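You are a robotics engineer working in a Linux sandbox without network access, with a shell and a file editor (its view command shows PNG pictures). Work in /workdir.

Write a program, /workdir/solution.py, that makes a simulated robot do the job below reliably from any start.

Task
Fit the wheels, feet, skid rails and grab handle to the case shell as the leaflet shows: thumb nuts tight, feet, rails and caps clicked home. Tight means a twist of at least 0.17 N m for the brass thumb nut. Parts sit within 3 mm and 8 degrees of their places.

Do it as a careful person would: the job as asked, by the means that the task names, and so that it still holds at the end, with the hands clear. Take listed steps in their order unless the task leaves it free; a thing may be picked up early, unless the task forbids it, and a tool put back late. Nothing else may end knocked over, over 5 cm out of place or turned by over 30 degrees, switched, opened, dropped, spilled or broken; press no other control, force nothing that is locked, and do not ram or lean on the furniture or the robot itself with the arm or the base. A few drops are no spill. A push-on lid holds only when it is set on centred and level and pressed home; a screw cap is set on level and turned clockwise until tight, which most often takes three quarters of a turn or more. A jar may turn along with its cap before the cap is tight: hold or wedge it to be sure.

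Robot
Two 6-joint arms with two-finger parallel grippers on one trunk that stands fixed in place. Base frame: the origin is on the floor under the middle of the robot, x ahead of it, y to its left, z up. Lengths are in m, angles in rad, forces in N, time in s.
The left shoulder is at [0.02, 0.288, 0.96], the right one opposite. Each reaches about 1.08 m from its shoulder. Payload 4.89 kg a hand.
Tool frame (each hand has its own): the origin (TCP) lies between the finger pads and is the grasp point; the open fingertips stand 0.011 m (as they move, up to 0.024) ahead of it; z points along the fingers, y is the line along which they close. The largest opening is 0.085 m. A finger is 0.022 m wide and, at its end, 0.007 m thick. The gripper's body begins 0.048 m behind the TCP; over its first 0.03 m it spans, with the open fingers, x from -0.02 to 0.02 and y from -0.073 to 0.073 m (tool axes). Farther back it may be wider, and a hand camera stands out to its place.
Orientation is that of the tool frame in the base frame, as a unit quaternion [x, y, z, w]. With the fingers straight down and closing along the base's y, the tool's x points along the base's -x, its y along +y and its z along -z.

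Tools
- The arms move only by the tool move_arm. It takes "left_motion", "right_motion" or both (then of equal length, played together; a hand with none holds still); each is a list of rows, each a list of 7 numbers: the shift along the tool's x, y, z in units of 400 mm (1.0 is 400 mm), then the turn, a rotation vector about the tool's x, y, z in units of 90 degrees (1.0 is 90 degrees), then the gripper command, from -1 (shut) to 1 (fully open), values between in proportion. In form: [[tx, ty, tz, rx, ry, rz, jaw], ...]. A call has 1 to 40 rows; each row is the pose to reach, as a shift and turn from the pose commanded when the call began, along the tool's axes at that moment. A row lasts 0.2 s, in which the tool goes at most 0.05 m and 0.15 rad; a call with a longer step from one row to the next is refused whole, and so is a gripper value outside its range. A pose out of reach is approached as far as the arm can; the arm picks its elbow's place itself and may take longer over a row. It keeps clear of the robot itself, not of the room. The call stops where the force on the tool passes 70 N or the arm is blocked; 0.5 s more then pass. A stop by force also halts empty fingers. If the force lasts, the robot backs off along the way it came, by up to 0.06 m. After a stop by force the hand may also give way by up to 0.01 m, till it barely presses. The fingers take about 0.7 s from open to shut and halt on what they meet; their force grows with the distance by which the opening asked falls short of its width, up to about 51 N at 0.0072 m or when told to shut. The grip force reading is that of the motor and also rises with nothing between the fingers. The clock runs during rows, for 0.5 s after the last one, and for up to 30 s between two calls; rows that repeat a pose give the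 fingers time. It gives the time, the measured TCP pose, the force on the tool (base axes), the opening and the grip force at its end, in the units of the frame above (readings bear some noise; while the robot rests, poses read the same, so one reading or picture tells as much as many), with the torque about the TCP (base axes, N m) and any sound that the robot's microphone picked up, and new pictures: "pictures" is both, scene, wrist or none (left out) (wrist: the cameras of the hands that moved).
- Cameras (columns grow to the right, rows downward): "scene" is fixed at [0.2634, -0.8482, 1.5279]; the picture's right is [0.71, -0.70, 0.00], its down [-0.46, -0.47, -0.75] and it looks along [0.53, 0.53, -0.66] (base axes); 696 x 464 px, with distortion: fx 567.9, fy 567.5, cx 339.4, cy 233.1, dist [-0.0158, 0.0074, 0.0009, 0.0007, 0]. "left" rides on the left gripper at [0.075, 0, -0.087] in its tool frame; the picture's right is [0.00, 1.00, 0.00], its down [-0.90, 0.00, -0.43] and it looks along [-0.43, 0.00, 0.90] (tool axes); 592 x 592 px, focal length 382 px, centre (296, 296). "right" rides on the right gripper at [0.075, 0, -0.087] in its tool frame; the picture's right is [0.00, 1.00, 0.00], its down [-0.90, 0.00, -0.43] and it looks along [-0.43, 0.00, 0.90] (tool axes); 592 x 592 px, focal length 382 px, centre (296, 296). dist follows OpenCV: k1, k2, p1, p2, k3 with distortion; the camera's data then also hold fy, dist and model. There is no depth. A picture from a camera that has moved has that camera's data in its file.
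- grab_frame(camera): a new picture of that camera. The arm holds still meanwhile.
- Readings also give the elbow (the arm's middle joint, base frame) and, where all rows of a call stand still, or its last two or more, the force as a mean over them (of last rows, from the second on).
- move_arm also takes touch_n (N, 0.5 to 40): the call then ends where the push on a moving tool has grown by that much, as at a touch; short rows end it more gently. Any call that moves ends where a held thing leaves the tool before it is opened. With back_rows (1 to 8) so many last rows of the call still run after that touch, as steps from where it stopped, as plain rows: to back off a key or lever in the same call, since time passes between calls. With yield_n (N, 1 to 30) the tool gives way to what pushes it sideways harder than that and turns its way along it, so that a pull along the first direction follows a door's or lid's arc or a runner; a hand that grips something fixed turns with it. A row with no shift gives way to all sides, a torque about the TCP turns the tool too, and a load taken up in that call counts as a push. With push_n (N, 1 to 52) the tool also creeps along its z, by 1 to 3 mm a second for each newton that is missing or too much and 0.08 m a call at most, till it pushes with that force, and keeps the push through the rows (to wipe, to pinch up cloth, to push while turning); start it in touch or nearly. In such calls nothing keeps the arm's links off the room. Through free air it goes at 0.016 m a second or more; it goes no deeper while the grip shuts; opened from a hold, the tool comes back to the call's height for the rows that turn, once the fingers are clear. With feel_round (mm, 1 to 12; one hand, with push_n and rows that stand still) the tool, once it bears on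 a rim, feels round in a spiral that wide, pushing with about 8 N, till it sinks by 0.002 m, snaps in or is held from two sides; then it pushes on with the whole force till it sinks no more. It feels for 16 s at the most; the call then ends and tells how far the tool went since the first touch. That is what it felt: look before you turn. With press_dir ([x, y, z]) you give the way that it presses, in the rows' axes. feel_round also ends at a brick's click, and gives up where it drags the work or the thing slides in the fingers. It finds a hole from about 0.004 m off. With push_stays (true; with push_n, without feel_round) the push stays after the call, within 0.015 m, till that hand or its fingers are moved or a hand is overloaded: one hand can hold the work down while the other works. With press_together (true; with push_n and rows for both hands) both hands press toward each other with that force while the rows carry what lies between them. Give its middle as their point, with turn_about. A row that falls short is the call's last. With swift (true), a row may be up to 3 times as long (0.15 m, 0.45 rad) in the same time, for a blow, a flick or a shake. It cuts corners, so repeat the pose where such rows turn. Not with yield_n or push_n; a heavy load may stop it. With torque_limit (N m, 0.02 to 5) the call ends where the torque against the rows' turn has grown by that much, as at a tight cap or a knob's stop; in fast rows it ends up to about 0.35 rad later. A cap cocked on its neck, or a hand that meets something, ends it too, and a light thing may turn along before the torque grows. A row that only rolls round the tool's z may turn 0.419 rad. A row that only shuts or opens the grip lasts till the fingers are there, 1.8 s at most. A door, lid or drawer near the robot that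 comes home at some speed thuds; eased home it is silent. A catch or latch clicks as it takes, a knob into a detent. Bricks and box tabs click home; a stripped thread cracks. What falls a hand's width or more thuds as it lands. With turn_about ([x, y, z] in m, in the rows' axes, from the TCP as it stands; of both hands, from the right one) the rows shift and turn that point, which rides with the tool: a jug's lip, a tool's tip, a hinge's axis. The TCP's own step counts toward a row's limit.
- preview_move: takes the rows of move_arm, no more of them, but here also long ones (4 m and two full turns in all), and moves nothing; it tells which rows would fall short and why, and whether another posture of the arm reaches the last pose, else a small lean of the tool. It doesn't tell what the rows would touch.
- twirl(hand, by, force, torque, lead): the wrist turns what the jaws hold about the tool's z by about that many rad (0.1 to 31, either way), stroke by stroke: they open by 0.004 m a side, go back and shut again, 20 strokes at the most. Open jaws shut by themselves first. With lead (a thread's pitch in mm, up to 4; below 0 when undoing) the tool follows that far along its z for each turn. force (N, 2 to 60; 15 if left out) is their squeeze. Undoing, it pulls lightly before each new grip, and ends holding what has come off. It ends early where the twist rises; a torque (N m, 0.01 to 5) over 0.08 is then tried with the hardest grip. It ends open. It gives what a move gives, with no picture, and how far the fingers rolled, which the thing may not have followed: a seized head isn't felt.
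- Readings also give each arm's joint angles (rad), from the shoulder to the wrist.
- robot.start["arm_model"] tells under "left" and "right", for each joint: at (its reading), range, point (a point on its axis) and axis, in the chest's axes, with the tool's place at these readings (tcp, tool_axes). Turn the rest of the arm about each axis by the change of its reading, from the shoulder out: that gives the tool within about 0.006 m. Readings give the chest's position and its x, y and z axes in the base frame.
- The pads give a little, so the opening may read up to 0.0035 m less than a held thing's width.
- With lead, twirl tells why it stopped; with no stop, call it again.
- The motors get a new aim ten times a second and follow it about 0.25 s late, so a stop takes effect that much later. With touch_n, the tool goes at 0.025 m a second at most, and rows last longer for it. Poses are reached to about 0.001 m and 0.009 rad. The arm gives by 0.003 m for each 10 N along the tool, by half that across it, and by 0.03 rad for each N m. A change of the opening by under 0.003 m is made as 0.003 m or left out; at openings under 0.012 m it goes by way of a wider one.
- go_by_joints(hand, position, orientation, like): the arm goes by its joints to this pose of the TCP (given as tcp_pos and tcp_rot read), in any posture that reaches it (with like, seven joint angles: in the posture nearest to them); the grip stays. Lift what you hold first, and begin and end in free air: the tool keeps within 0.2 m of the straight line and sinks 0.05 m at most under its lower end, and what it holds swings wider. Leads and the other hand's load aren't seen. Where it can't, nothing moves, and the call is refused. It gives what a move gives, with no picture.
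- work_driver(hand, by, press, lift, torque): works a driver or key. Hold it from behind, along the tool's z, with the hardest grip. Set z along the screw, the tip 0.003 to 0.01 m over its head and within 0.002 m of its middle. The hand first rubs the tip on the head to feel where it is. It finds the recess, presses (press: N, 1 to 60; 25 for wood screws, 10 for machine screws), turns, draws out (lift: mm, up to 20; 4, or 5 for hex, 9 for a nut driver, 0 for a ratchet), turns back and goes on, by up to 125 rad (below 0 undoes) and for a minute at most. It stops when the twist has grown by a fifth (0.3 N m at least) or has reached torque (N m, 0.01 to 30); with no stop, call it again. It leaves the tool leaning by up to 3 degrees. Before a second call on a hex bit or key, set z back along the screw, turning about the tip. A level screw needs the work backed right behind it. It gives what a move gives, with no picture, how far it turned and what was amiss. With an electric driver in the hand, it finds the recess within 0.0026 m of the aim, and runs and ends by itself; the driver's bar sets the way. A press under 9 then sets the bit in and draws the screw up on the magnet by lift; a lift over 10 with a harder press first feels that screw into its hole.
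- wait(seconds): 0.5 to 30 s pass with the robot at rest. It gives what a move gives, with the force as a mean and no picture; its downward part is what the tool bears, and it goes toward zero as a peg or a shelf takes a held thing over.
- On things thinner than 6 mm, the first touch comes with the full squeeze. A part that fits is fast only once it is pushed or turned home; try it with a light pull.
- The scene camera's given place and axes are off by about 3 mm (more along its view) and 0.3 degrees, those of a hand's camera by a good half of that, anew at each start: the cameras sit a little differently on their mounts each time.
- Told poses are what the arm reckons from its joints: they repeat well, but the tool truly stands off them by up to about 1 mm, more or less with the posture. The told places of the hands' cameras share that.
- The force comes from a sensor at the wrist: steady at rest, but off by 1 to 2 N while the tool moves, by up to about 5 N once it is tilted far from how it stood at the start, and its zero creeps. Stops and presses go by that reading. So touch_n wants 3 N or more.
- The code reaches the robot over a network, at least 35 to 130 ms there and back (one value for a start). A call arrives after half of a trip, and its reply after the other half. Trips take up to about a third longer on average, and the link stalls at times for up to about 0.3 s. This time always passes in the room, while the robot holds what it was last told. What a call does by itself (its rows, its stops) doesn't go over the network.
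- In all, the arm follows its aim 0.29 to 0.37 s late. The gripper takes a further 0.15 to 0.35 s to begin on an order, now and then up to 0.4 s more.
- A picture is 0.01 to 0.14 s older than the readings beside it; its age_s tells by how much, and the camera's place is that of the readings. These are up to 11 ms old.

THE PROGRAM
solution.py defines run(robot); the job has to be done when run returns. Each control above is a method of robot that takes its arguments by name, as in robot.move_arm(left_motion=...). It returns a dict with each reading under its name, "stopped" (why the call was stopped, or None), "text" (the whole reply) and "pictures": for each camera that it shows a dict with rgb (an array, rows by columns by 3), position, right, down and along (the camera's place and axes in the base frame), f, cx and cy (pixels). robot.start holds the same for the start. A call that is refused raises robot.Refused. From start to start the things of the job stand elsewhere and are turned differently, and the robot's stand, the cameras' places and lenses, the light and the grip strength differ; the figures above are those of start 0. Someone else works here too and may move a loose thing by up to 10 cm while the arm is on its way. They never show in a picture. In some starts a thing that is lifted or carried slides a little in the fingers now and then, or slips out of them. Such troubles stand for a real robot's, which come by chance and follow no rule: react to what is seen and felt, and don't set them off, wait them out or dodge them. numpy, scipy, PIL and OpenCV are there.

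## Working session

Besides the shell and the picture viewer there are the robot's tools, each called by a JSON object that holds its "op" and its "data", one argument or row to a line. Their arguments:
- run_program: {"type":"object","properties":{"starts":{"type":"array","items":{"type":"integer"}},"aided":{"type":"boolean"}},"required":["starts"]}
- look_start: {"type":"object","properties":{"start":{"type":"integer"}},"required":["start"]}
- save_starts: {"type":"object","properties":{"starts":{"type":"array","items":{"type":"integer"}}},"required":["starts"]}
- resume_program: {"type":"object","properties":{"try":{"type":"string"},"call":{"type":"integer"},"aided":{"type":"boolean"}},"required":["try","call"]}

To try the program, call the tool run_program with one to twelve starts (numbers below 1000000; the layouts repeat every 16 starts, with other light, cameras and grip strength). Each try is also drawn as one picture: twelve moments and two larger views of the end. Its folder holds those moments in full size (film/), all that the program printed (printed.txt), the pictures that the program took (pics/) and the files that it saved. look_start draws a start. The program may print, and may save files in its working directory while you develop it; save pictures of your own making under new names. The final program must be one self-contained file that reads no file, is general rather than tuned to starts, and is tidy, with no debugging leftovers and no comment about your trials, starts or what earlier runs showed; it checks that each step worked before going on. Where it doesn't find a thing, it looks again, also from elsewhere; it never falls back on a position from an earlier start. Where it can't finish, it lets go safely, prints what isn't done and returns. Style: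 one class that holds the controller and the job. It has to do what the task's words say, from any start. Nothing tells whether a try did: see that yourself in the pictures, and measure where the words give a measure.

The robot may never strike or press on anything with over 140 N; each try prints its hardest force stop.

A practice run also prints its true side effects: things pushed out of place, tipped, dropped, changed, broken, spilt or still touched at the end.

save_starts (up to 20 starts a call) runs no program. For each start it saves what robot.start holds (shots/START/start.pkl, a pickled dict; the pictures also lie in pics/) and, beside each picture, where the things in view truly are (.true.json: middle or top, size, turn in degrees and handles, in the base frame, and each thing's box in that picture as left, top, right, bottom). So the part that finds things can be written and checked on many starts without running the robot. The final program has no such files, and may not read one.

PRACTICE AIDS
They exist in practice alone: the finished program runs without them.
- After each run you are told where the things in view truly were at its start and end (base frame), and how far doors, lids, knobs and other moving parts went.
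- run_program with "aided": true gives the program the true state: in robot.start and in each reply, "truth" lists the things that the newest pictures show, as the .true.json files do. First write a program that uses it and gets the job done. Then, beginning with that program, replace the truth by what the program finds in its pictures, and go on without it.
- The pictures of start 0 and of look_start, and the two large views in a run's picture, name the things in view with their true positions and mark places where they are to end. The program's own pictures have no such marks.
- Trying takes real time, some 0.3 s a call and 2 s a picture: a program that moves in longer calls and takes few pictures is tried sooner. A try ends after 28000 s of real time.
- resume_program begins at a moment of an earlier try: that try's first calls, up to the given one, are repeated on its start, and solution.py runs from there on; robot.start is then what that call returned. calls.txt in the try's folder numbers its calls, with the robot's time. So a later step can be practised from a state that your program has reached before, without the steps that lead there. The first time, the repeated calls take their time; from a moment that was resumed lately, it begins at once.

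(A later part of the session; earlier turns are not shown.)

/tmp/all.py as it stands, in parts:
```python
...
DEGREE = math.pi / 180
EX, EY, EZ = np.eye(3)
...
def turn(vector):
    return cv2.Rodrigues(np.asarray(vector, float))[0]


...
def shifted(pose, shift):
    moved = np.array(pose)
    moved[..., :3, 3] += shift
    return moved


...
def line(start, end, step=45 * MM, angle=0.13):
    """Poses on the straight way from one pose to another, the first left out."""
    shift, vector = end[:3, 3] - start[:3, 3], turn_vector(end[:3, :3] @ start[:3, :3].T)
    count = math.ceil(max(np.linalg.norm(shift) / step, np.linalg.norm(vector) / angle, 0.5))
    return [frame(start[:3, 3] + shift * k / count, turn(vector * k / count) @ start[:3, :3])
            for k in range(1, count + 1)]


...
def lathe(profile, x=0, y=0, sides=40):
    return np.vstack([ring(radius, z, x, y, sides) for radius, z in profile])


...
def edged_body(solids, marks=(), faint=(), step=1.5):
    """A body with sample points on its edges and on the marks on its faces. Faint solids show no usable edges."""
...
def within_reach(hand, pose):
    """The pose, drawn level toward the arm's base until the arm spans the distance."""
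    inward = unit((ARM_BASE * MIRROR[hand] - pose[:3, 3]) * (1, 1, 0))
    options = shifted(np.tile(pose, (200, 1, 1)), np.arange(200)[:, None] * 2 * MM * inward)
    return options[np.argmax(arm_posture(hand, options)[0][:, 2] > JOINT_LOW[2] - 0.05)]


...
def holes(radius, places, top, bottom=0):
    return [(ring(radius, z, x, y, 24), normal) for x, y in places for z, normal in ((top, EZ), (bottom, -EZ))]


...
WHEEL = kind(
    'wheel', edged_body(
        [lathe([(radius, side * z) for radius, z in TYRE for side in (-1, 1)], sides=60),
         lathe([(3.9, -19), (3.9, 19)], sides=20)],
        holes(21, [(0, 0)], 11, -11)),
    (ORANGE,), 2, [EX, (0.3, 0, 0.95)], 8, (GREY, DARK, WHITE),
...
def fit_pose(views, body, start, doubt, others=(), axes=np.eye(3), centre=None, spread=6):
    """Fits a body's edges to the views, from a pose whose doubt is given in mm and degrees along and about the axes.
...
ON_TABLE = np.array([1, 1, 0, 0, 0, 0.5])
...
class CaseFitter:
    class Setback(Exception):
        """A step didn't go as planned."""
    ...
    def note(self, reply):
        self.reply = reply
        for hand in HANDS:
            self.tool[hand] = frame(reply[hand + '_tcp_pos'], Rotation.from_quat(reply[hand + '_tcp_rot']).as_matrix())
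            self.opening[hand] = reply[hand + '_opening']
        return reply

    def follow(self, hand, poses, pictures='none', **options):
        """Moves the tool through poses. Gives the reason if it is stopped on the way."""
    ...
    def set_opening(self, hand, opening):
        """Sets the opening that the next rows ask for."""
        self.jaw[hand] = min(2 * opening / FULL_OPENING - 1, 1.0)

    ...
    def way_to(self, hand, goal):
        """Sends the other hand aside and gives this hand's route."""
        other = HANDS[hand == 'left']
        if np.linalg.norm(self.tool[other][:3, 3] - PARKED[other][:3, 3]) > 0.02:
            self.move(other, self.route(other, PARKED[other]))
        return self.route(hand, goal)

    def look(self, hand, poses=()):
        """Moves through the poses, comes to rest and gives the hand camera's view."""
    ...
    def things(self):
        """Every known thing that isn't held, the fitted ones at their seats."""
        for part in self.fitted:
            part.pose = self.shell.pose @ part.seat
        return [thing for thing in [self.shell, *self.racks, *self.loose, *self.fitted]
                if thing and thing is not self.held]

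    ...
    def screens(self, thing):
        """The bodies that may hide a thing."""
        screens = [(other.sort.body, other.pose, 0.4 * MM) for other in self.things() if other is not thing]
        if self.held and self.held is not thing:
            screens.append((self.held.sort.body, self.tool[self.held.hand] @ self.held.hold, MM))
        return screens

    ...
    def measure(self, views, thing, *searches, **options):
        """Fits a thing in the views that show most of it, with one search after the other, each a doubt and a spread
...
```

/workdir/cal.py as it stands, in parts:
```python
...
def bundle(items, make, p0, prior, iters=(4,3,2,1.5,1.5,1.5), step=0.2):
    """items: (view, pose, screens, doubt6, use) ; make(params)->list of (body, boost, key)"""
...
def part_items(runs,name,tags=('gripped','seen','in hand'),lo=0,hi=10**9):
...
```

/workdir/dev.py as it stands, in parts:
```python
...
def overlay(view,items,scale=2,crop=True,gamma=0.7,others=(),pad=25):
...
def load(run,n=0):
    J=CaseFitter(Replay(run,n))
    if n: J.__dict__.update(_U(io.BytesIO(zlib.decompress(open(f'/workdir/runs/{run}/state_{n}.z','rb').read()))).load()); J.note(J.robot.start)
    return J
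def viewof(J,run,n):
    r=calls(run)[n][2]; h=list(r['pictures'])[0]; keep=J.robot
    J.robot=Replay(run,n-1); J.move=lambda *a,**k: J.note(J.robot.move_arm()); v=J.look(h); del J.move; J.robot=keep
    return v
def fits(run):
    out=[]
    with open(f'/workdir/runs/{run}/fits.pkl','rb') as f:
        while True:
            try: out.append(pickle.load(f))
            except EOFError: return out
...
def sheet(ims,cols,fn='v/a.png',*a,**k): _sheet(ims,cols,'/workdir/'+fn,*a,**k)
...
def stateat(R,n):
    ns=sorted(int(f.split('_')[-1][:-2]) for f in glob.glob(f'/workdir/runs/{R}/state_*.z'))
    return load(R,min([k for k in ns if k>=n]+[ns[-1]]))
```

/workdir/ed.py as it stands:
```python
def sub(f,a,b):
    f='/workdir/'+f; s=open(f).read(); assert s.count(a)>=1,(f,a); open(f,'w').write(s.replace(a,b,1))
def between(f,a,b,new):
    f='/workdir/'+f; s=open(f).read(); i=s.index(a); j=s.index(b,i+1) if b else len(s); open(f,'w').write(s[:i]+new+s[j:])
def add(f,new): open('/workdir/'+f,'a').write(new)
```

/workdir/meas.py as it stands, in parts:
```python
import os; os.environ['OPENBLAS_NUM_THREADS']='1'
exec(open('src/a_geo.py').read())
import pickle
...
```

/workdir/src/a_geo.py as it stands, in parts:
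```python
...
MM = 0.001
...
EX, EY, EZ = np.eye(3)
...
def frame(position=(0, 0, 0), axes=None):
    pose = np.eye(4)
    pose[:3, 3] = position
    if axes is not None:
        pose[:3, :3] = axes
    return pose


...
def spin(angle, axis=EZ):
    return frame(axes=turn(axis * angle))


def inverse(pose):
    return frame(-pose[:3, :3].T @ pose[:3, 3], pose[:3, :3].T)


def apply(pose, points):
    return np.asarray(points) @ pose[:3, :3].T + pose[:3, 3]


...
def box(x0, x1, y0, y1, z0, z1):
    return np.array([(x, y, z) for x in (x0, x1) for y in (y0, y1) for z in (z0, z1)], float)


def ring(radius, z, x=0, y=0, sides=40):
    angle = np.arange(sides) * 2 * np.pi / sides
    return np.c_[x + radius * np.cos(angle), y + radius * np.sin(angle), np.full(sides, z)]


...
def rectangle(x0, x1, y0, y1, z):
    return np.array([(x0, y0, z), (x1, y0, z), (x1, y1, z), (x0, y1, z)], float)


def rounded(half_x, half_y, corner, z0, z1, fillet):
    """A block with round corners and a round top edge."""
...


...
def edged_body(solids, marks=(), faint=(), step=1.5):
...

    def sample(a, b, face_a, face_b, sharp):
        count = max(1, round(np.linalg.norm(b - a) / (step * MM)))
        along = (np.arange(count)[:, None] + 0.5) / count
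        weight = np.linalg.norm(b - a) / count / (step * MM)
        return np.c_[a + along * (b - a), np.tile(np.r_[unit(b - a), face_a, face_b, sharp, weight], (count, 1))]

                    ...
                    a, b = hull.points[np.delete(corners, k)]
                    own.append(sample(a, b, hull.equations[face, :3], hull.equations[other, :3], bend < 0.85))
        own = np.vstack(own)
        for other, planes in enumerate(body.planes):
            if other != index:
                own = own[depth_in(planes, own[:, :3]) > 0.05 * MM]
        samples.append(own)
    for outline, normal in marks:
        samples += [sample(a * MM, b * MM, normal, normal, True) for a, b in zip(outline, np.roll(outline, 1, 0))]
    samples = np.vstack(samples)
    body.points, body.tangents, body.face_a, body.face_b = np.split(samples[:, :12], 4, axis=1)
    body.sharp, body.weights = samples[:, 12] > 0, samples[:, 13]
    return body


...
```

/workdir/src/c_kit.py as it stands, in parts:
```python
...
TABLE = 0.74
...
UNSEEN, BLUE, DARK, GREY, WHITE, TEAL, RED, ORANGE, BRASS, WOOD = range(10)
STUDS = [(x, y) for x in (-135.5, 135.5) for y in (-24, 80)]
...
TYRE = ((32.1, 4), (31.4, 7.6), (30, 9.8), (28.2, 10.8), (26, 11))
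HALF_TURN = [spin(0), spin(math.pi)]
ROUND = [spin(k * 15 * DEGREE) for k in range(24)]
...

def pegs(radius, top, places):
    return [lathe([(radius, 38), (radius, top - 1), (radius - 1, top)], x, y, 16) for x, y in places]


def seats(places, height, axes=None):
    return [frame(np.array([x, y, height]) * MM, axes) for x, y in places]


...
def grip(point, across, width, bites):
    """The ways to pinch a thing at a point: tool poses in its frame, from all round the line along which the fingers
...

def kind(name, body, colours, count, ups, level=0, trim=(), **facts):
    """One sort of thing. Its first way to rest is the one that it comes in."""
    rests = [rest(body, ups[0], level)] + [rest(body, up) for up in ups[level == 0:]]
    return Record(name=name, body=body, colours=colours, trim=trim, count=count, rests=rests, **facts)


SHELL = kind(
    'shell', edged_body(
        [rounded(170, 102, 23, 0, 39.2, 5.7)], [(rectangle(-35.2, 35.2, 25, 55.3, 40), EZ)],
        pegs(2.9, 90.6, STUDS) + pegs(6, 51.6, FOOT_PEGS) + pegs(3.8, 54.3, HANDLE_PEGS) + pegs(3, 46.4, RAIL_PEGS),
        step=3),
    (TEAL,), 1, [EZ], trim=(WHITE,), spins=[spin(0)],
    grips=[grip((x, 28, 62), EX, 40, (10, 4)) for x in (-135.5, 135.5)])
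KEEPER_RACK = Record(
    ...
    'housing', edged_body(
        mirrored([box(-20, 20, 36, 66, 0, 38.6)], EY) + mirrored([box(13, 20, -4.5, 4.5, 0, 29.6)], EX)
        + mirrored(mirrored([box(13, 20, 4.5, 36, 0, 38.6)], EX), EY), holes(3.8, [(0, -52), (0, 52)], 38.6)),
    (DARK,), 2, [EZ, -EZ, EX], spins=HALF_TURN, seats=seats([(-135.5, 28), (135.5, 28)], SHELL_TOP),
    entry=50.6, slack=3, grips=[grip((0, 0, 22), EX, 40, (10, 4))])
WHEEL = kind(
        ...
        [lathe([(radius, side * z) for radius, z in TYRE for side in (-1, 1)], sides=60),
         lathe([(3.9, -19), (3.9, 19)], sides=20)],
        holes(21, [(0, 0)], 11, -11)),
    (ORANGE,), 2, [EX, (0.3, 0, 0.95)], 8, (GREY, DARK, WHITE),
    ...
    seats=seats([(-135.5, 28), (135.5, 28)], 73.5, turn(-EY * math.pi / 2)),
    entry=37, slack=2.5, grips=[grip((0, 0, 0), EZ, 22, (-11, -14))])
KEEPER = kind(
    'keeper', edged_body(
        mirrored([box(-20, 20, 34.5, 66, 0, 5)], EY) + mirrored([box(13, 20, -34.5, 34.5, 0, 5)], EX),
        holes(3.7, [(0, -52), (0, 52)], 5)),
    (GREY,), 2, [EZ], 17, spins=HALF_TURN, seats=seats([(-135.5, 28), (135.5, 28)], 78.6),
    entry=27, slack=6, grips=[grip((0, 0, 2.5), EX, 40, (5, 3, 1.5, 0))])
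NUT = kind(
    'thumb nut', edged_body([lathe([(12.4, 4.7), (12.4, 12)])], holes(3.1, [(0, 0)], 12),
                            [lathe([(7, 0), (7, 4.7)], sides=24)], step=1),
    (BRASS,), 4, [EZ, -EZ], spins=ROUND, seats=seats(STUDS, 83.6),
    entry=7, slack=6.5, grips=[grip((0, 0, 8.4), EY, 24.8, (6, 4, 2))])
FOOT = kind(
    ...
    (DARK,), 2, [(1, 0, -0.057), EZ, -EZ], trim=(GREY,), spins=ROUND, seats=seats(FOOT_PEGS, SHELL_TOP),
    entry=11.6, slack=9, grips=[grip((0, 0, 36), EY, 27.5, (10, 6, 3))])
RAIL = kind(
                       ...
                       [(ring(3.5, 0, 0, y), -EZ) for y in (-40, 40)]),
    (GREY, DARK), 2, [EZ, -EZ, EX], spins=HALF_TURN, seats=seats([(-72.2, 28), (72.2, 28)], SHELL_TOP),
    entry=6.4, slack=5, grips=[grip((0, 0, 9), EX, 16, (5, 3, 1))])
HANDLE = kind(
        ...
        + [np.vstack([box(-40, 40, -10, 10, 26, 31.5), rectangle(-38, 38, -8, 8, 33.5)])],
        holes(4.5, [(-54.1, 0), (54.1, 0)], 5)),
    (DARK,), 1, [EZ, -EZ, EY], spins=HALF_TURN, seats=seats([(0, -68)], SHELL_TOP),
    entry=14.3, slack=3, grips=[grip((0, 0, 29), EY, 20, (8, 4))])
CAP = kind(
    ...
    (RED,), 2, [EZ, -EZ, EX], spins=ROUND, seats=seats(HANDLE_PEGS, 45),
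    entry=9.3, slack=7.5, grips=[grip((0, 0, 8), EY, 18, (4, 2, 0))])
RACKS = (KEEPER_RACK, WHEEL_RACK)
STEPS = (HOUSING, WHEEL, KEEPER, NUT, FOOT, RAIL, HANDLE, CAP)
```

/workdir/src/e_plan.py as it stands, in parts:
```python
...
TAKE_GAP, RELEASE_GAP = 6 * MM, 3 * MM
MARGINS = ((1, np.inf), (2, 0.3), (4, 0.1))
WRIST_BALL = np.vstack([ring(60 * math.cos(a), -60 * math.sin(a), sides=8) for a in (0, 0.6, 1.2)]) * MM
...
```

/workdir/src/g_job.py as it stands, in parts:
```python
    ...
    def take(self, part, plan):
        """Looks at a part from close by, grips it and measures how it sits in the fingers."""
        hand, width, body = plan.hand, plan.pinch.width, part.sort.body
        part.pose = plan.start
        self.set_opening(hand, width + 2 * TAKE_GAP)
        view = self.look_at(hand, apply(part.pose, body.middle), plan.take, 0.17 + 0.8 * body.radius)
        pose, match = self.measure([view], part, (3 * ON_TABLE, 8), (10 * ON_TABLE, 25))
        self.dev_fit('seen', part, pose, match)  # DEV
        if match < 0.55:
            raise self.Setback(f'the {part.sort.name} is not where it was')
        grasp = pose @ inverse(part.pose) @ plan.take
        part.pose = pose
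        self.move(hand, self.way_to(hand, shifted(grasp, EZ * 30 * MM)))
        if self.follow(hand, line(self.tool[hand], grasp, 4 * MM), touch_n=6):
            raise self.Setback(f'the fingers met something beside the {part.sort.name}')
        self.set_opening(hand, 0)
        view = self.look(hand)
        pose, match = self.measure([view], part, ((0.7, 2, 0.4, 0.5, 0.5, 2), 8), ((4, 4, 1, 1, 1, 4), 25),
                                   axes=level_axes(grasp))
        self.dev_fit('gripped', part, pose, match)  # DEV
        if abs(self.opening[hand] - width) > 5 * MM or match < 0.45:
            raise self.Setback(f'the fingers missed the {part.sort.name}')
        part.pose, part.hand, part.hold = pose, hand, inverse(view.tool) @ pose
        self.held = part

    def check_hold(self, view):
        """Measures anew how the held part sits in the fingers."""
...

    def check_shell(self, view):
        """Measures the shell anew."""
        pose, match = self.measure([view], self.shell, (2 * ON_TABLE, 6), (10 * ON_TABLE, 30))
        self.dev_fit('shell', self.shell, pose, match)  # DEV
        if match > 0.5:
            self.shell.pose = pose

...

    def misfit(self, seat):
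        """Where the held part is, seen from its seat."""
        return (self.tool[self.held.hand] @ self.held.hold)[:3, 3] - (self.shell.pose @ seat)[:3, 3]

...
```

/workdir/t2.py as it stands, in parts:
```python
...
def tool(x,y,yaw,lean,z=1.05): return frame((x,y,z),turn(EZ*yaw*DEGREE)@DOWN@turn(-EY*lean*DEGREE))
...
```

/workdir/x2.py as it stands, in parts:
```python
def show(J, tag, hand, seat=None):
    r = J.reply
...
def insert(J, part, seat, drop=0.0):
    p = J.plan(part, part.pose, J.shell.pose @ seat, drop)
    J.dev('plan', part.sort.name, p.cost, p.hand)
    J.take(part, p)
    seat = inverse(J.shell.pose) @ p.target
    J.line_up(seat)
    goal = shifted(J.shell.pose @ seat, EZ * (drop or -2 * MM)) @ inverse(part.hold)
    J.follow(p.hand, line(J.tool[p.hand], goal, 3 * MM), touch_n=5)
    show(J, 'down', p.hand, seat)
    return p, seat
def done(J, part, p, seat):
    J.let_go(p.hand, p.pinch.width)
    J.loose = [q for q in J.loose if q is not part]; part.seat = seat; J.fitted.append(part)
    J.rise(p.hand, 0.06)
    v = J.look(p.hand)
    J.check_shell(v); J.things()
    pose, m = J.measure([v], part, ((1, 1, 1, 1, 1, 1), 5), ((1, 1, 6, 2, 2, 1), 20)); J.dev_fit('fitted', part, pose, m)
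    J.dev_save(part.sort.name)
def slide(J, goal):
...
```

View /workdir/v/a.png

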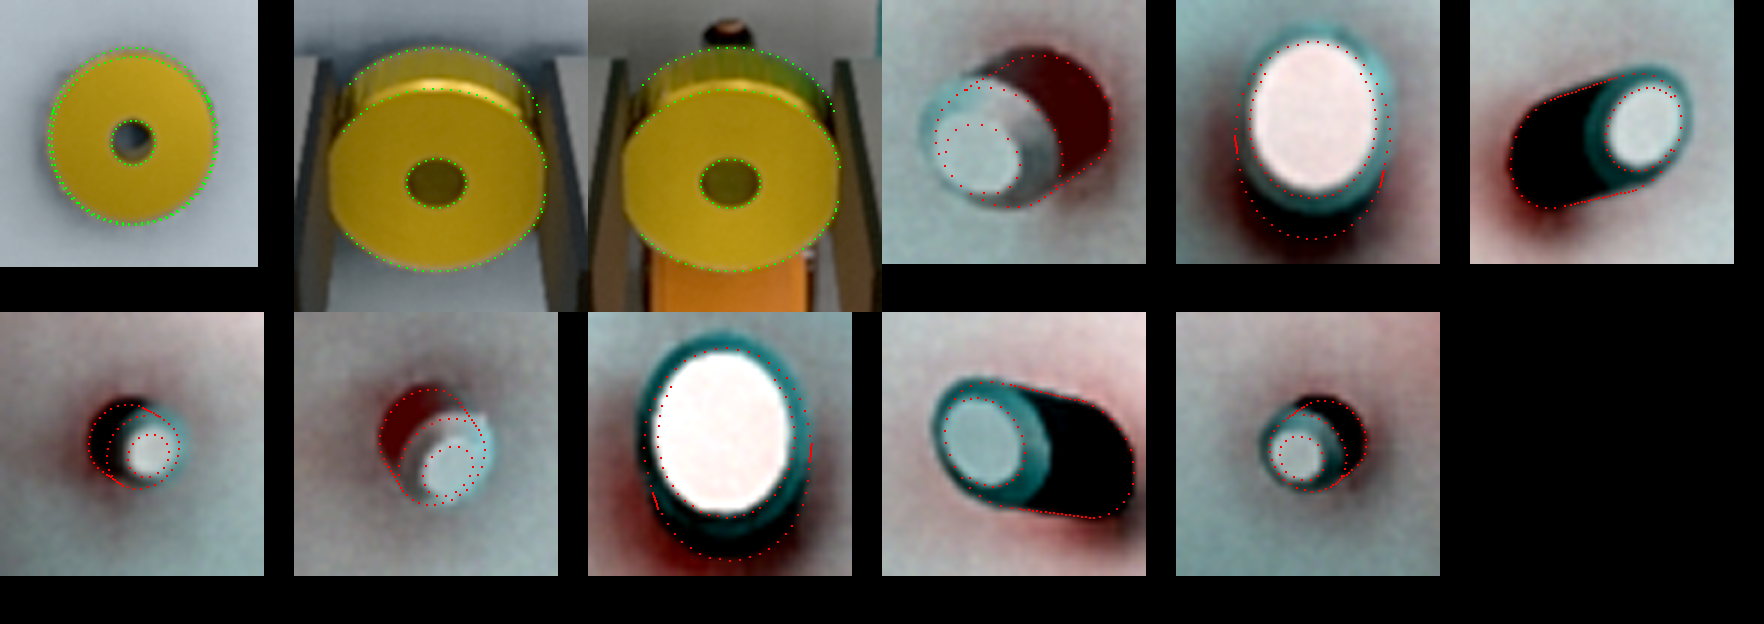

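```bash
cd /workdir && cat > t.py <<'E'
from cal import *
runs=['012_start19','011_start19']
def make(p): return [(edged_body([lathe([(r, s*z) for r,z in ((p['a'],3),(p['b'],6.5),(p['c'],p['u']),(p['d'],p['v']),(26,p['w'])) for s in (-1,1)],sides=60),lathe([(p['ar'],-p['al']),(p['ar'],p['al'])],sides=20)],holes(p['hub'],[(0,0)],p['w'],-p['w'])),1,'')]
it=part_items(runs,'wheel',('gripped','seen'))
R='008_start3'; J=load(R,12)
for n in (4,5,6,7):
    v=viewof(J,R,n)
    for q in J.loose:
        if q.sort is WHEEL: it.append((v,q.pose,J.screens(q),(3,3,0.6,0.1,0.1,3),lambda k:True))
it=[(a,shifted(b,EZ*(0.780-b[2,3])),c,(3,3,0.4,0.3,0.3,3),e) for a,b,c,d,e in it]
p,P=bundle(it,make,dict(a=32.1,b=31.7,c=30.5,u=9.3,d=28.5,v=10.7,w=11,ar=3.9,al=19,hub=21),{},step=0.05)
sheet([overlay(i[0],[(make(p)[0][0],q)],2.5,pad=10) for i,q in list(zip(it,P))[:4]+list(zip(it,P))[-2:]],6)
E
python t.py
```

```text
a=32.04±0.05  b=31.69±0.06  c=30.70±0.06  u=9.12±0.02  d=27.78±0.12  v=11.08±0.03  w=11.17±0.04  ar=3.92±0.06  al=18.67±0.07  hub=21.37±0.12
twist mean [ 0.23 -0.02  0.12  0.21 -0.01 -0.62] sd [0.18 0.45 0.34 3.82 0.13 6.62]
```

View /workdir/v/a.png

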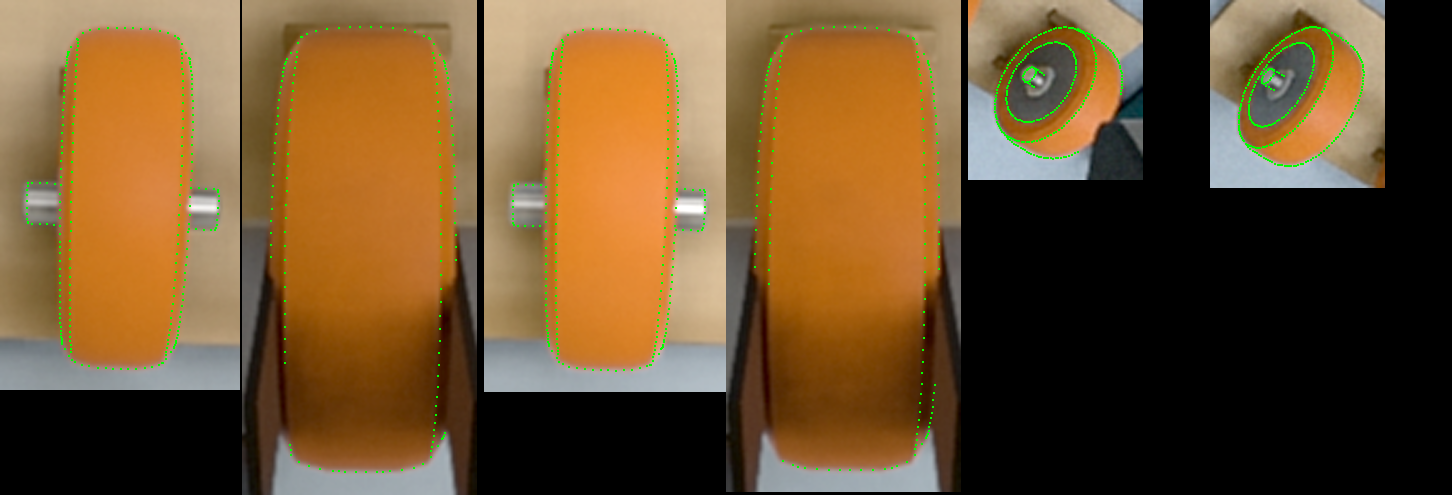

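```bash
cd /workdir && python - <<'E'
from ed import *
between('src/c_kit.py','STUDS =','HALF_TURN =','''STUDS = [(x, y) for x in (-135.5, 135.5) for y in (-24.2, 80)]
WHEEL_PLACES = [(x, 27.9) for x in (-135.5, 135.5)]
FOOT_PEGS = [(x, -76) for x in (-135.5, 135.5)]
HANDLE_PEGS = [(x, -68.1) for x in (-54.2, 54.2)]
RAIL_PEGS = [(x, y) for x in (-72.5, 72.5) for y in (-12, 68)]
PEGS = [(FOOT_PEGS, 6, 54), (HANDLE_PEGS, 4, 55.7), (RAIL_PEGS, 3.2, 48)]
TYRE = ((32, 3), (31.7, 6.5), (30.8, 8.8), (29.5, 10.2), (27.8, 11), (26, 11.1))
''')
between('src/c_kit.py','def pegs(','def seats(','''def pegs(places, radius, top, bottom=38):
    return [lathe([(radius, bottom), (radius, top - 2), (radius - 1.1, top)], x, y, 16) for x, y in places]


''')
between('src/c_kit.py',"        [rounded(170, 102, 23","    (TEAL,), 1",'''        [rounded(170, 102, 21.5, 0, 40, 6.5)] + pegs(STUDS, 3.1, 91.1, 81),
        [(rectangle(-35.3, 35.3, 24.9, 55.4, 40), EZ)]
        + [(ring(radius - 1.25, top, x, y, 20), EZ) for places, radius, top in PEGS for x, y in places],
        pegs(STUDS, 2.9, 83) + [peg for sizes in PEGS for peg in pegs(*sizes)], step=2.5),
''')
s=open('/workdir/src/c_kit.py').read()
s=s.replace("seats([(-135.5, 28), (135.5, 28)]","seats(WHEEL_PLACES").replace("grip((x, 28, 62), EX, 40, (10, 4)) for x in (-135.5, 135.5)","grip((x, y, 62), EX, 40, (10, 4)) for x, y in WHEEL_PLACES")
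s=s.replace("box(-20, 20, 36, 66, 0, 38.6)","box(-20, 20, 36.2, 66, 0, 38.6)").replace("box(13, 20, -4.5, 4.5, 0, 29.6)","box(13.1, 20, -4.7, 4.7, 0, 29.6)").replace("box(13, 20, 4.5, 36, 0, 38.6)], EX), EY), holes(3.8, [(0, -52), (0, 52)], 38.6)","box(13.1, 20, 4.7, 36.2, 0, 38.6)], EX), EY), holes(4, STUD_HOLES, 38.6)")
s=s.replace("box(-20, 20, 34.5, 66, 0, 5)","box(-20, 20, 34.6, 66.1, 0, 4.8)").replace("box(13, 20, -34.5, 34.5, 0, 5)","box(13.1, 20, -34.6, 34.6, 0, 4.8)").replace("holes(3.7, [(0, -52), (0, 52)], 5)","holes(3.8, STUD_HOLES, 4.8)")
s=s.replace("WHEEL_PLACES =","STUD_HOLES = [(0, -52.1), (0, 52.1)]\nWHEEL_PLACES =",1)
s=s.replace("lathe([(12.4, 4.7), (12.4, 12)])], holes(3.1,","lathe([(12.5, 4.3), (12.5, 11.1), (12, 12)])], holes(3.25,")
s=s.replace("(3.9, -19), (3.9, 19)","(3.9, -18.8), (3.9, 18.8)").replace("holes(21, [(0, 0)], 11, -11)","holes(21.3, [(0, 0)], 11.1, -11.1)")
s=s.replace("entry=50.6","entry=51.1").replace("entry=7, slack=6.5","entry=7.5, slack=6.5").replace("entry=11.6","entry=14").replace("entry=6.4","entry=8").replace("entry=14.3","entry=15.7").replace("entry=9.3","entry=10.7")
s=s.replace("seats([(-72.2, 28), (72.2, 28)]","seats([(-72.5, 28), (72.5, 28)]").replace("seats([(0, -68)]","seats([(0, -68.1)]").replace("[(-54.1, 0), (54.1, 0)]","[(-54.2, 0), (54.2, 0)]")
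open('/workdir/src/c_kit.py','w').write(s)
sub('src/a_geo.py',"    def sample(a, b, face_a, face_b, sharp):","    def sample(a, b, face_a, face_b, sharp, least=0.0):")
sub('src/a_geo.py',"weight = np.linalg.norm(b - a) / count / (step * MM)","weight = max(np.linalg.norm(b - a) / count / (step * MM), least)")
sub('src/a_geo.py',"        samples += [sample(a * MM, b * MM, normal, normal, True) for a, b in zip(outline, np.roll(outline, 1, 0))]","        samples += [sample(a * MM, b * MM, normal, normal, True, 0.6) for a, b in zip(outline, np.roll(outline, 1, 0))]")
between('src/g_job.py',"    def check_shell","    def misfit",'''    def check_shell(self, view, focus=(0, 0, 0)):
        """Measures the shell anew, most exactly at a point given in its frame."""
        shell = self.shell
        pose, match = self.measure([view], shell, (2 * ON_TABLE, 6), (10 * ON_TABLE, 30))
        self.dev_fit('shell', shell, pose, match)  # DEV
        if match < 0.68:
            raise self.Setback('the shell is not where it was')
        pose = fit_pose([view], SHELL.body, pose, (1, 1, 1, 0.1, 0.1, 0.3), self.screens(shell), spread=2.5)[0]
        level = spin(math.atan2(pose[1, 0], pose[0, 0]))
        shell.pose = shifted(level, (*(apply(pose, focus) - apply(level, focus))[:2], TABLE))
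        self.dev('   6dof', (apply(shell.pose, focus) - apply(self.last_fit[2], focus)) * 1000, (pose[2, 3] - TABLE) * 1000) if match else 0  # DEV

    def over(self, seat, height, offset=(0, 0)):
        """The tool pose that holds the part some mm over its seat."""
        return shifted(self.shell.pose @ seat, np.array([*offset, height]) * MM) @ inverse(self.held.hold)

    def line_up(self, seat, way, offset=(0, 0)):
        """Measures the held part and the shell at the end of a way, and brings the part just over its seat."""
        hand, entry = self.held.hand, self.held.sort.entry
        view = self.look(hand, way)
        self.check_hold(view)
        self.check_shell(view, seat[:3, 3] + EZ * entry * MM)

''')
E
cat > t.py <<'E'
from dev import *
R='012_start19'; ims=[]
for n,tag,name,h,W,pose,start,cam in fits(R):
    if tag=='shell' and n in (18,39,49,59,70,80,53,63):
        J=stateat(R,n); v=viewof(J,R,n); J.shell.pose=pose
        held=[f for f in fits(R) if f[0]==n and f[1]=='in hand']
        if held:
            p=J.fitted.pop(); p.hand=h; p.hold=inverse(v.tool)@held[0][5]; J.held=p; seat=p.seat
            J.check_hold(v)
        else: p=J.fitted[-1]; seat=p.seat
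        J.robot.n=n; f=seat[:3,3]*(1,1,0)+EZ*0.091; J.check_shell(v,f); print('      total',(apply(J.shell.pose,f)-apply(pose,f))*1000)
        if not held:
            J.things(); q,m=J.measure([v],p,((1,1,1,1,1,1),5),((1,1,6,2,2,1),20)); J.dev_fit('fitted',p,q,m)
            ims+=[overlay(v,[(WHEEL.body,x)],4,others=J.screens(p)) for x in (p.pose,q)]
sheet(ims,4)
E
python t.py
```

```text
[22 0s] in hand housing e0.75 c0.95 [ 0.03  0.02 -0.08] [-0.03  0.17  0.01] open 40.0
[18 0s] shell shell e0.86 c0.99 [-0.03 -0.33  0.  ] [ 0.   -0.    0.14] 
[18 0s]    6dof [ 0.01  0.09 -0.  ] 0.297
      total [-0.36 -0.18 -0.  ]
[43 0s] in hand housing e0.75 c0.95 [ 0.06  0.03 -0.1 ] [-0.04  0.23  0.04] open 40.0
[39 0s] shell shell e0.74 c0.99 [-0.02 -0.03  0.  ] [ 0.   -0.   -0.05] 
[39 0s]    6dof [-0.86 -0.3   0.76] 0.194
      total [-0.99 -0.35  0.76]
[53 0s] in hand wheel e0.92 c1.00 [-0.15 -0.06  0.27] [0.33 0.13 0.19] open 22.1
[49 0s] shell shell e0.73 c0.93 [-0.2  -0.02  0.  ] [ 0.   -0.    0.03] 
[49 0s]    6dof [-0.76 -0.17  0.79] 0.551
      total [-1.04 -0.17  0.79]
[53 0s] shell shell e0.77 c0.97 [-0.16 -0.03  0.  ] [ 0.   -0.    0.02] 
[53 0s]    6dof [-0.86 -0.16  0.79] 0.555
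      total [-1.06 -0.18  0.79]
[53 0s] fitted wheel e0.86 c0.99 [ 0.21 -1.26  2.42] [-0.03  0.12 -0.47] 
[63 0s] in hand wheel e0.88 c1.00 [-0.09 -0.12  0.19] [-0.04  0.24  0.05] open 22.1
[59 0s] shell shell e0.78 c0.98 [-0.21 -0.03  0.  ] [-0.   -0.   -0.04] 
[59 0s]    6dof [-0.83 -0.03  0.76] 0.258
      total [-1.12 -0.09  0.76]
[63 0s] shell shell e0.78 c0.99 [-0.16 -0.03  0.  ] [-0.   -0.   -0.06] 
[63 0s]    6dof [-0.82 -0.01  0.76] 0.382
      total [-1.13 -0.08  0.76]
[63 0s] fitted wheel e0.89 c1.00 [0.34 0.16 2.74] [-0.21  0.13  0.46] 
[74 0s] in hand keeper e0.87 c0.86 [ 0.11 -0.01  0.1 ] [-0.07  0.06 -0.  ] open 40.0
[70 0s] shell shell e0.73 c0.99 [-0.13  0.08  0.  ] [ 0.   -0.    0.13] 
[70 0s]    6dof [-0.99  0.1   0.79] 0.179
      total [-1.43  0.23  0.79]
[84 0s] in hand keeper e0.89 c0.42 [0.17 0.01 0.08] [ 0.01  0.02 -0.01] open 40.0
[80 0s] shell shell e0.81 c0.99 [-0.16 -0.08  0.  ] [ 0.   0.  -0.2] 
[80 0s]    6dof [-0.37 -0.02  0.76] -0.001
      total [-0.99 -0.23  0.76]
```

View /workdir/v/a.png

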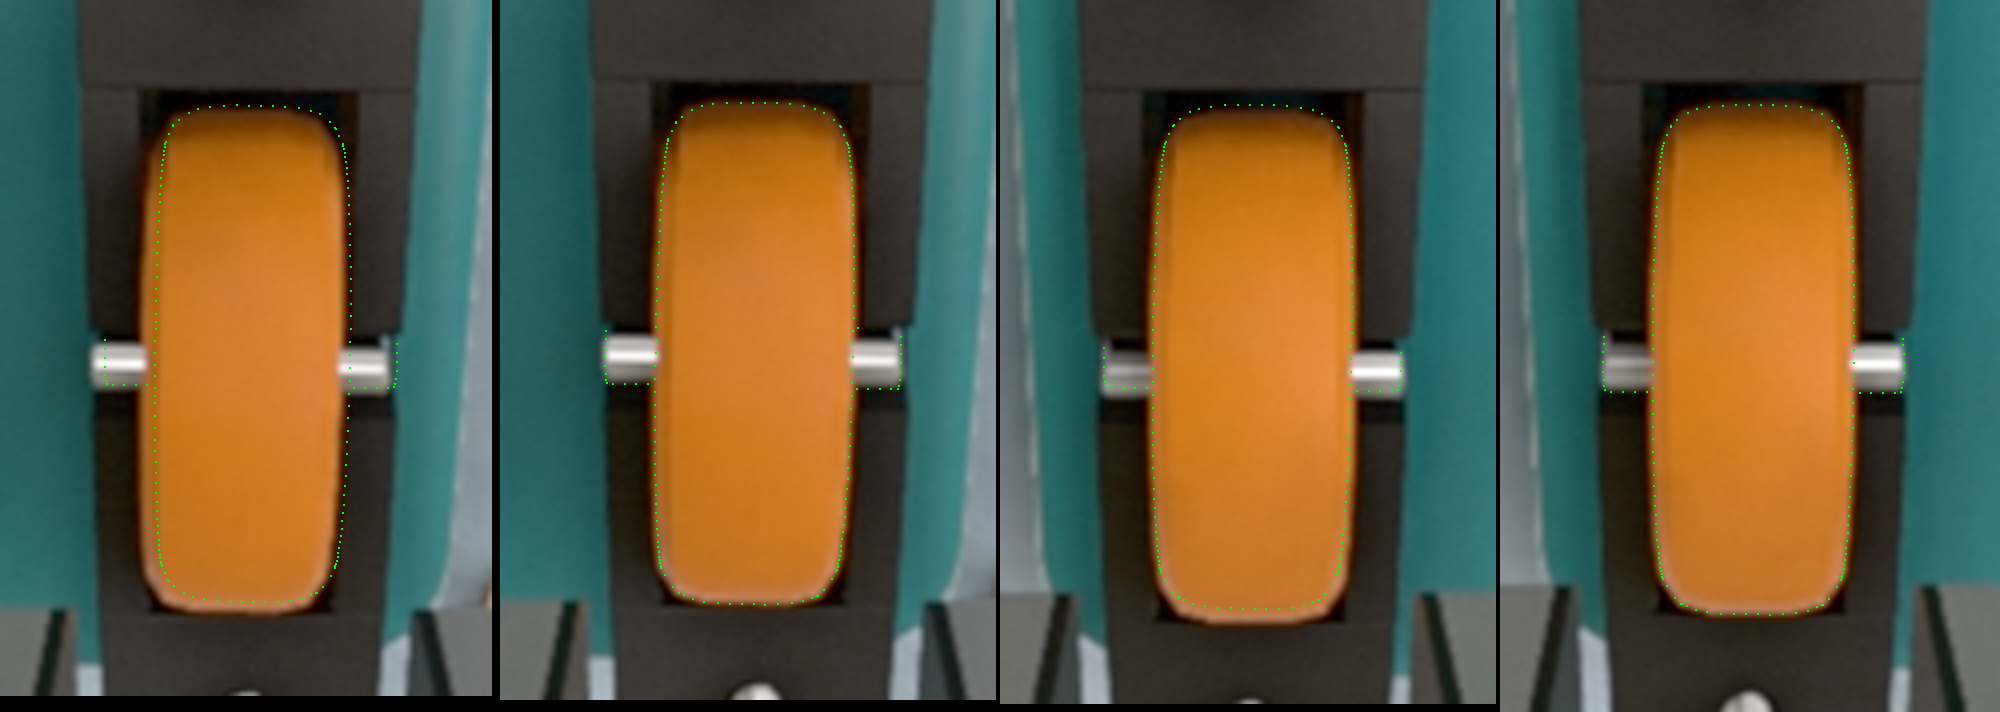

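```bash
cd /workdir && python - <<'E'
from ed import *
between('src/g_job.py',"    def line_up","    def misfit",'''    def line_up(self, seat, way):
        """Measures the held part and the shell at the end of a way."""
        view = self.look(self.held.hand, way)
        self.check_hold(view)
        self.check_shell(view, seat[:3, 3] + EZ * self.held.sort.entry * MM)

    def feel_down(self, goal, force=6):
        hand = self.held.hand
        return self.follow(hand, line(self.tool[hand], goal, 3 * MM), touch_n=force)

    def insert(self, seat):
        """Lets the held part down onto its seat, trying round about where it stays on top of a peg."""
        hand, sort = self.held.hand, self.held.sort
        self.line_up(seat, self.way_to(hand, within_reach(hand, self.over(seat, sort.entry + 40))))
        for offset in SEARCH:
            self.feel_down(self.over(seat, sort.entry + 9, offset))
            self.line_up(seat, ())
            for height in (4.5, 2):
                self.feel_down(self.over(seat, sort.entry + height, offset))
            self.dev('off', self.misfit(seat) * 1000)  # DEV
            self.feel_down(self.over(seat, sort.drop or -2, offset))
            self.dev('down', sort.name, self.reply['stopped'], self.misfit(seat) * 1000)  # DEV
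            if self.misfit(seat)[2] < sort.slack * MM:
                return
        raise self.Setback(f'the {sort.name} does not go on')

''')
sub('src/e_plan.py',"MARGINS =","SEARCH = [(0, 0), *ring(0.9, 0, sides=6)[[0, 3, 1, 4, 2, 5], :2], *ring(1.7, 0, sides=8)[:, :2]]\nMARGINS =")
sub('src/c_kit.py',"trim=(), **facts):","trim=(), drop=0, **facts):")
sub('src/c_kit.py',"rests=rests, **facts)","rests=rests, drop=drop, **facts)")
sub('src/c_kit.py',"entry=37, slack=2.5","entry=9, slack=6.5")
sub('src/c_kit.py',"entry=27, slack=6,","entry=12.5, slack=8, drop=4,")
sub('src/c_kit.py',"entry=7.5, slack=6.5","entry=7.5, slack=9")
sub('src/g_job.py',"        part.pose, part.hand, part.hold = pose, hand","        if part is self.shell:\n            pose = part.pose\n        part.pose, part.hand, part.hold = pose, hand")
between('x2.py',"    J.line_up(seat)","    return p, seat","    J.insert(seat)\n")
sub('x2.py',"    J.check_shell(v)\n    J.let_go","    J.let_go")
E
cat x2.py > x3.py; cat >> x3.py <<'E'
def run(robot):
    J = make(robot)
    goal = frame((0.72, -0.1, TABLE), turn(EZ * -90 * DEGREE))
    for sort in STEPS[:3]:
        for part, seat in zip([q for q in J.loose if q.sort is sort], sort.seats):
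            p, seat = insert(J, part, seat, 0.004 * (sort is KEEPER))
            done(J, part, p, seat)
            if len(J.fitted) == 1: slide(J, goal)
    part = [q for q in J.loose if q.sort is NUT][0]
    p, seat = insert(J, part, NUT.seats[2])
    J.dev_save('nut down')
    J.look(p.hand)
    for k in range(5):
        r = J.note(J.robot.twirl(hand=p.hand, by=6.3, lead=1, torque=0.26))
        show(J, 'twirl', p.hand, seat)
        J.set_opening(p.hand, 0.034)
        v = J.look(p.hand)
        part.pose = J.shell.pose @ seat; J.held = None
        pose, m = J.measure([v], part, ((0.5, 0.5, 8, 0, 0, 0), 30)); J.dev_fit('nut', part, pose, m); J.held = part
E
python build.py x3.py runs/010_start19/state_12.z
```

```text
1224 lines
```

{"op": "resume_program", "data": {
  "try": "010_start19",
  "call": 12
}}

```text
start 19: the program crashed; ended at 136 s after 29 calls; force stops 0; side effects: none; picture: runs/013_start19/film.png
truly, at the start (base frame, m): teal case shell middle [0.807, -0.113, 0.785], turned -87.0 degrees; black wheel housing middle [0.723, 0.142, 0.759], turned -86.0 degrees; orange case wheel middle [0.878, -0.349, 0.78], turned 178.0 degrees; grey axle keeper middle [0.894, 0.218, 0.759], turned -90.0 degrees; black wheel housing middle [0.713, 0.222, 0.759], turned -102.0 degrees; orange case wheel middle [0.875, -0.439, 0.78], turned 178.0 degrees; grey axle keeper middle [0.893, 0.128, 0.759], turned -90.0 degrees; black grab handle middle [0.753, -0.44, 0.757], turned 135.0 degrees; black case foot middle [0.976, -0.199, 0.754], turned -106.0 degrees; grey skid rail middle [0.95, 0.337, 0.748], turned -116.0 degrees; red handle cap middle [0.654, -0.314, 0.747], turned 74.0 degrees; black case foot middle [1.03,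 -0.54, 0.754], turned -53.0 degrees; grey skid rail middle [0.734, 0.349, 0.748], turned 33.0 degrees; red handle cap middle [0.754, -0.324, 0.747], turned -115.0 degrees; brass thumb nut middle [0.783, -0.565, 0.746], turned -18.0 degrees; brass thumb nut middle [0.719, -0.545, 0.746], turned -30.0 degrees
truly, at the end (base frame, m): teal case shell middle [0.731, -0.1, 0.785], turned -87.0 degrees; black wheel housing middle [0.726, 0.149, 0.759], turned -91.0 degrees; orange case wheel middle [0.878, -0.349, 0.78], turned 178.0 degrees; grey axle keeper middle [0.894, 0.218, 0.759], turned -90.0 degrees; black wheel housing middle [0.75, 0.036, 0.799], turned -87.0 degrees; orange case wheel middle [0.875, -0.439, 0.78], turned 178.0 degrees; grey axle keeper middle [0.893, 0.128, 0.759], turned -90.0 degrees; black grab handle middle [0.753, -0.44, 0.757], turned 135.0 degrees; black case foot middle [0.976, -0.199, 0.754], turned -106.0 degrees; grey skid rail middle [0.95, 0.337, 0.748], turned -116.0 degrees; red handle cap middle [0.654, -0.314, 0.747], turned 74.0 degrees; black case foot middle [1.03, -0.54, 0.754], turned -53.0 degrees; grey skid rail middle [0.734, 0.349, 0.748], turned 33.0 degrees; red handle cap middle [0.754, -0.324, 0.747], turned -115.0 degrees; brass thumb nut middle [0.783, -0.565, 0.746], turned -18.0 degrees; brass thumb nut middle [0.719, -0.545, 0.746], turned -30.0 degrees
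.01  0.09 -0.  ] 0.314
[19 72s] in hand housing e0.76 c0.90 [-0.05 -0.22 -0.03] [-0.04 -0.19  0.  ] open 40.0
[19 72s] shell shell e0.85 c0.99 [ 0.19 -0.16  0.  ] [ 0.   -0.   -0.01] 
[19 72s]    6dof [-0.02  0.1  -0.  ] 0.307
[21 74s] off [ 0.22 -0.35 53.5 ]
[22 80s] down housing stopped in row 19 TOUCH [ 0.45 -0.38  0.2 ]
[25 84s] shell shell e0.86 c0.97 [-0.38  0.02  0.  ] [ 0.    0.   -0.05] 
[25 84s]    6dof [-0.09  0.01 -0.  ] 0.161
[25 84s] fitted housing e0.82 c0.85 [-0.06  0.07 -0.22] [ 0.11  0.12 -0.13] 
[25 84s] ===== housing
[25 84s] plan 0.103 left
[27 91s] seen shell e0.88 c0.99 [ 0.52 -0.18 -0.  ] [ 0. -0.  0.] 
[31 102s] gripped shell e0.86 c0.95 [ 0.03 -0.03 -0.04] [ 0.1  -0.16 -0.18] open 40.0
[32 105s] slid None F [4.2 0.1 0. ] T [-0.09  0.16  0.5 ] open 40.3
[35 111s] shell shell e0.78 c0.97 [ 7.7  -1.14  0.  ] [-0.   -0.    1.98] 
[35 111s]    6dof [-0.48 -0.1   1.04] -0.033
[35 111s] ===== slid
[35 111s] plan housing 0.102 right
[37 127s] seen housing e0.74 c0.70 [-0.41 -0.5  -0.  ] [-0.    0.    0.02] 
[40 134s] gripped housing e0.53 c0.65 [ 0.35 -0.69  0.03] [-0.1   0.01  0.15] open 40.0
  [41] move_arm: stopped in row 6 (right hand): the held thing left the tool; the commanded pose is now the measured one
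Traceback (most recent call last):
  File "solution.py", line 1211, in run
    p, seat = insert(J, part, seat, 0.004 * (sort is KEEPER))
              ~~~~~~^^^^^^^^^^^^^^^^^^^^^^^^^^^^^^^^^^^^^^^^^
  File "solution.py", line 1188, in insert
    J.insert(seat)
    ~~~~~~~~^^^^^^
  File "solution.py", line 1109, in insert
    self.line_up(seat, self.way_to(hand, within_reach(hand, self.over(seat, sort.entry + 40))))
    ~~~~~~~~~~~~^^^^^^^^^^^^^^^^^^^^^^^^^^^^^^^^^^^^^^^^^^^^^^^^^^^^^^^^^^^^^^^^^^^^^^^^^^^^^^^
  File "solution.py", line 1098, in line_up
    view = self.look(self.held.hand, way)
  File "solution.py", line 848, in look
    self.move(hand, poses + poses[-1:] * 2, pictures='wrist')
    ~~~~~~~~~^^^^^^^^^^^^^^^^^^^^^^^^^^^^^^^^^^^^^^^^^^^^^^^^
  File "solution.py", line 806, in move
    raise self.Setback(f'the {hand} hand was stopped: {reason}')
<run_path>.CaseFitter.Setback: the right hand was stopped: stopped in row 6 (right hand): the held thing left the tool; the commanded pose is now the measured one
```

```bash
cd /workdir && grep -E '^ *\[' runs/013_start19/printed.txt | cut -c1-200 | grep -E 'off|down|fitted|slid|twirl|nut' | head -40
```

```text
[21 74s] off [ 0.22 -0.35 53.5 ]
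[22 80s] down housing stopped in row 19 TOUCH [ 0.45 -0.38  0.2 ]
[25 84s] fitted housing e0.82 c0.85 [-0.06  0.07 -0.22] [ 0.11  0.12 -0.13] 
[32 105s] slid None F [4.2 0.1 0. ] T [-0.09  0.16  0.5 ] open 40.3
[35 111s] ===== slid
```

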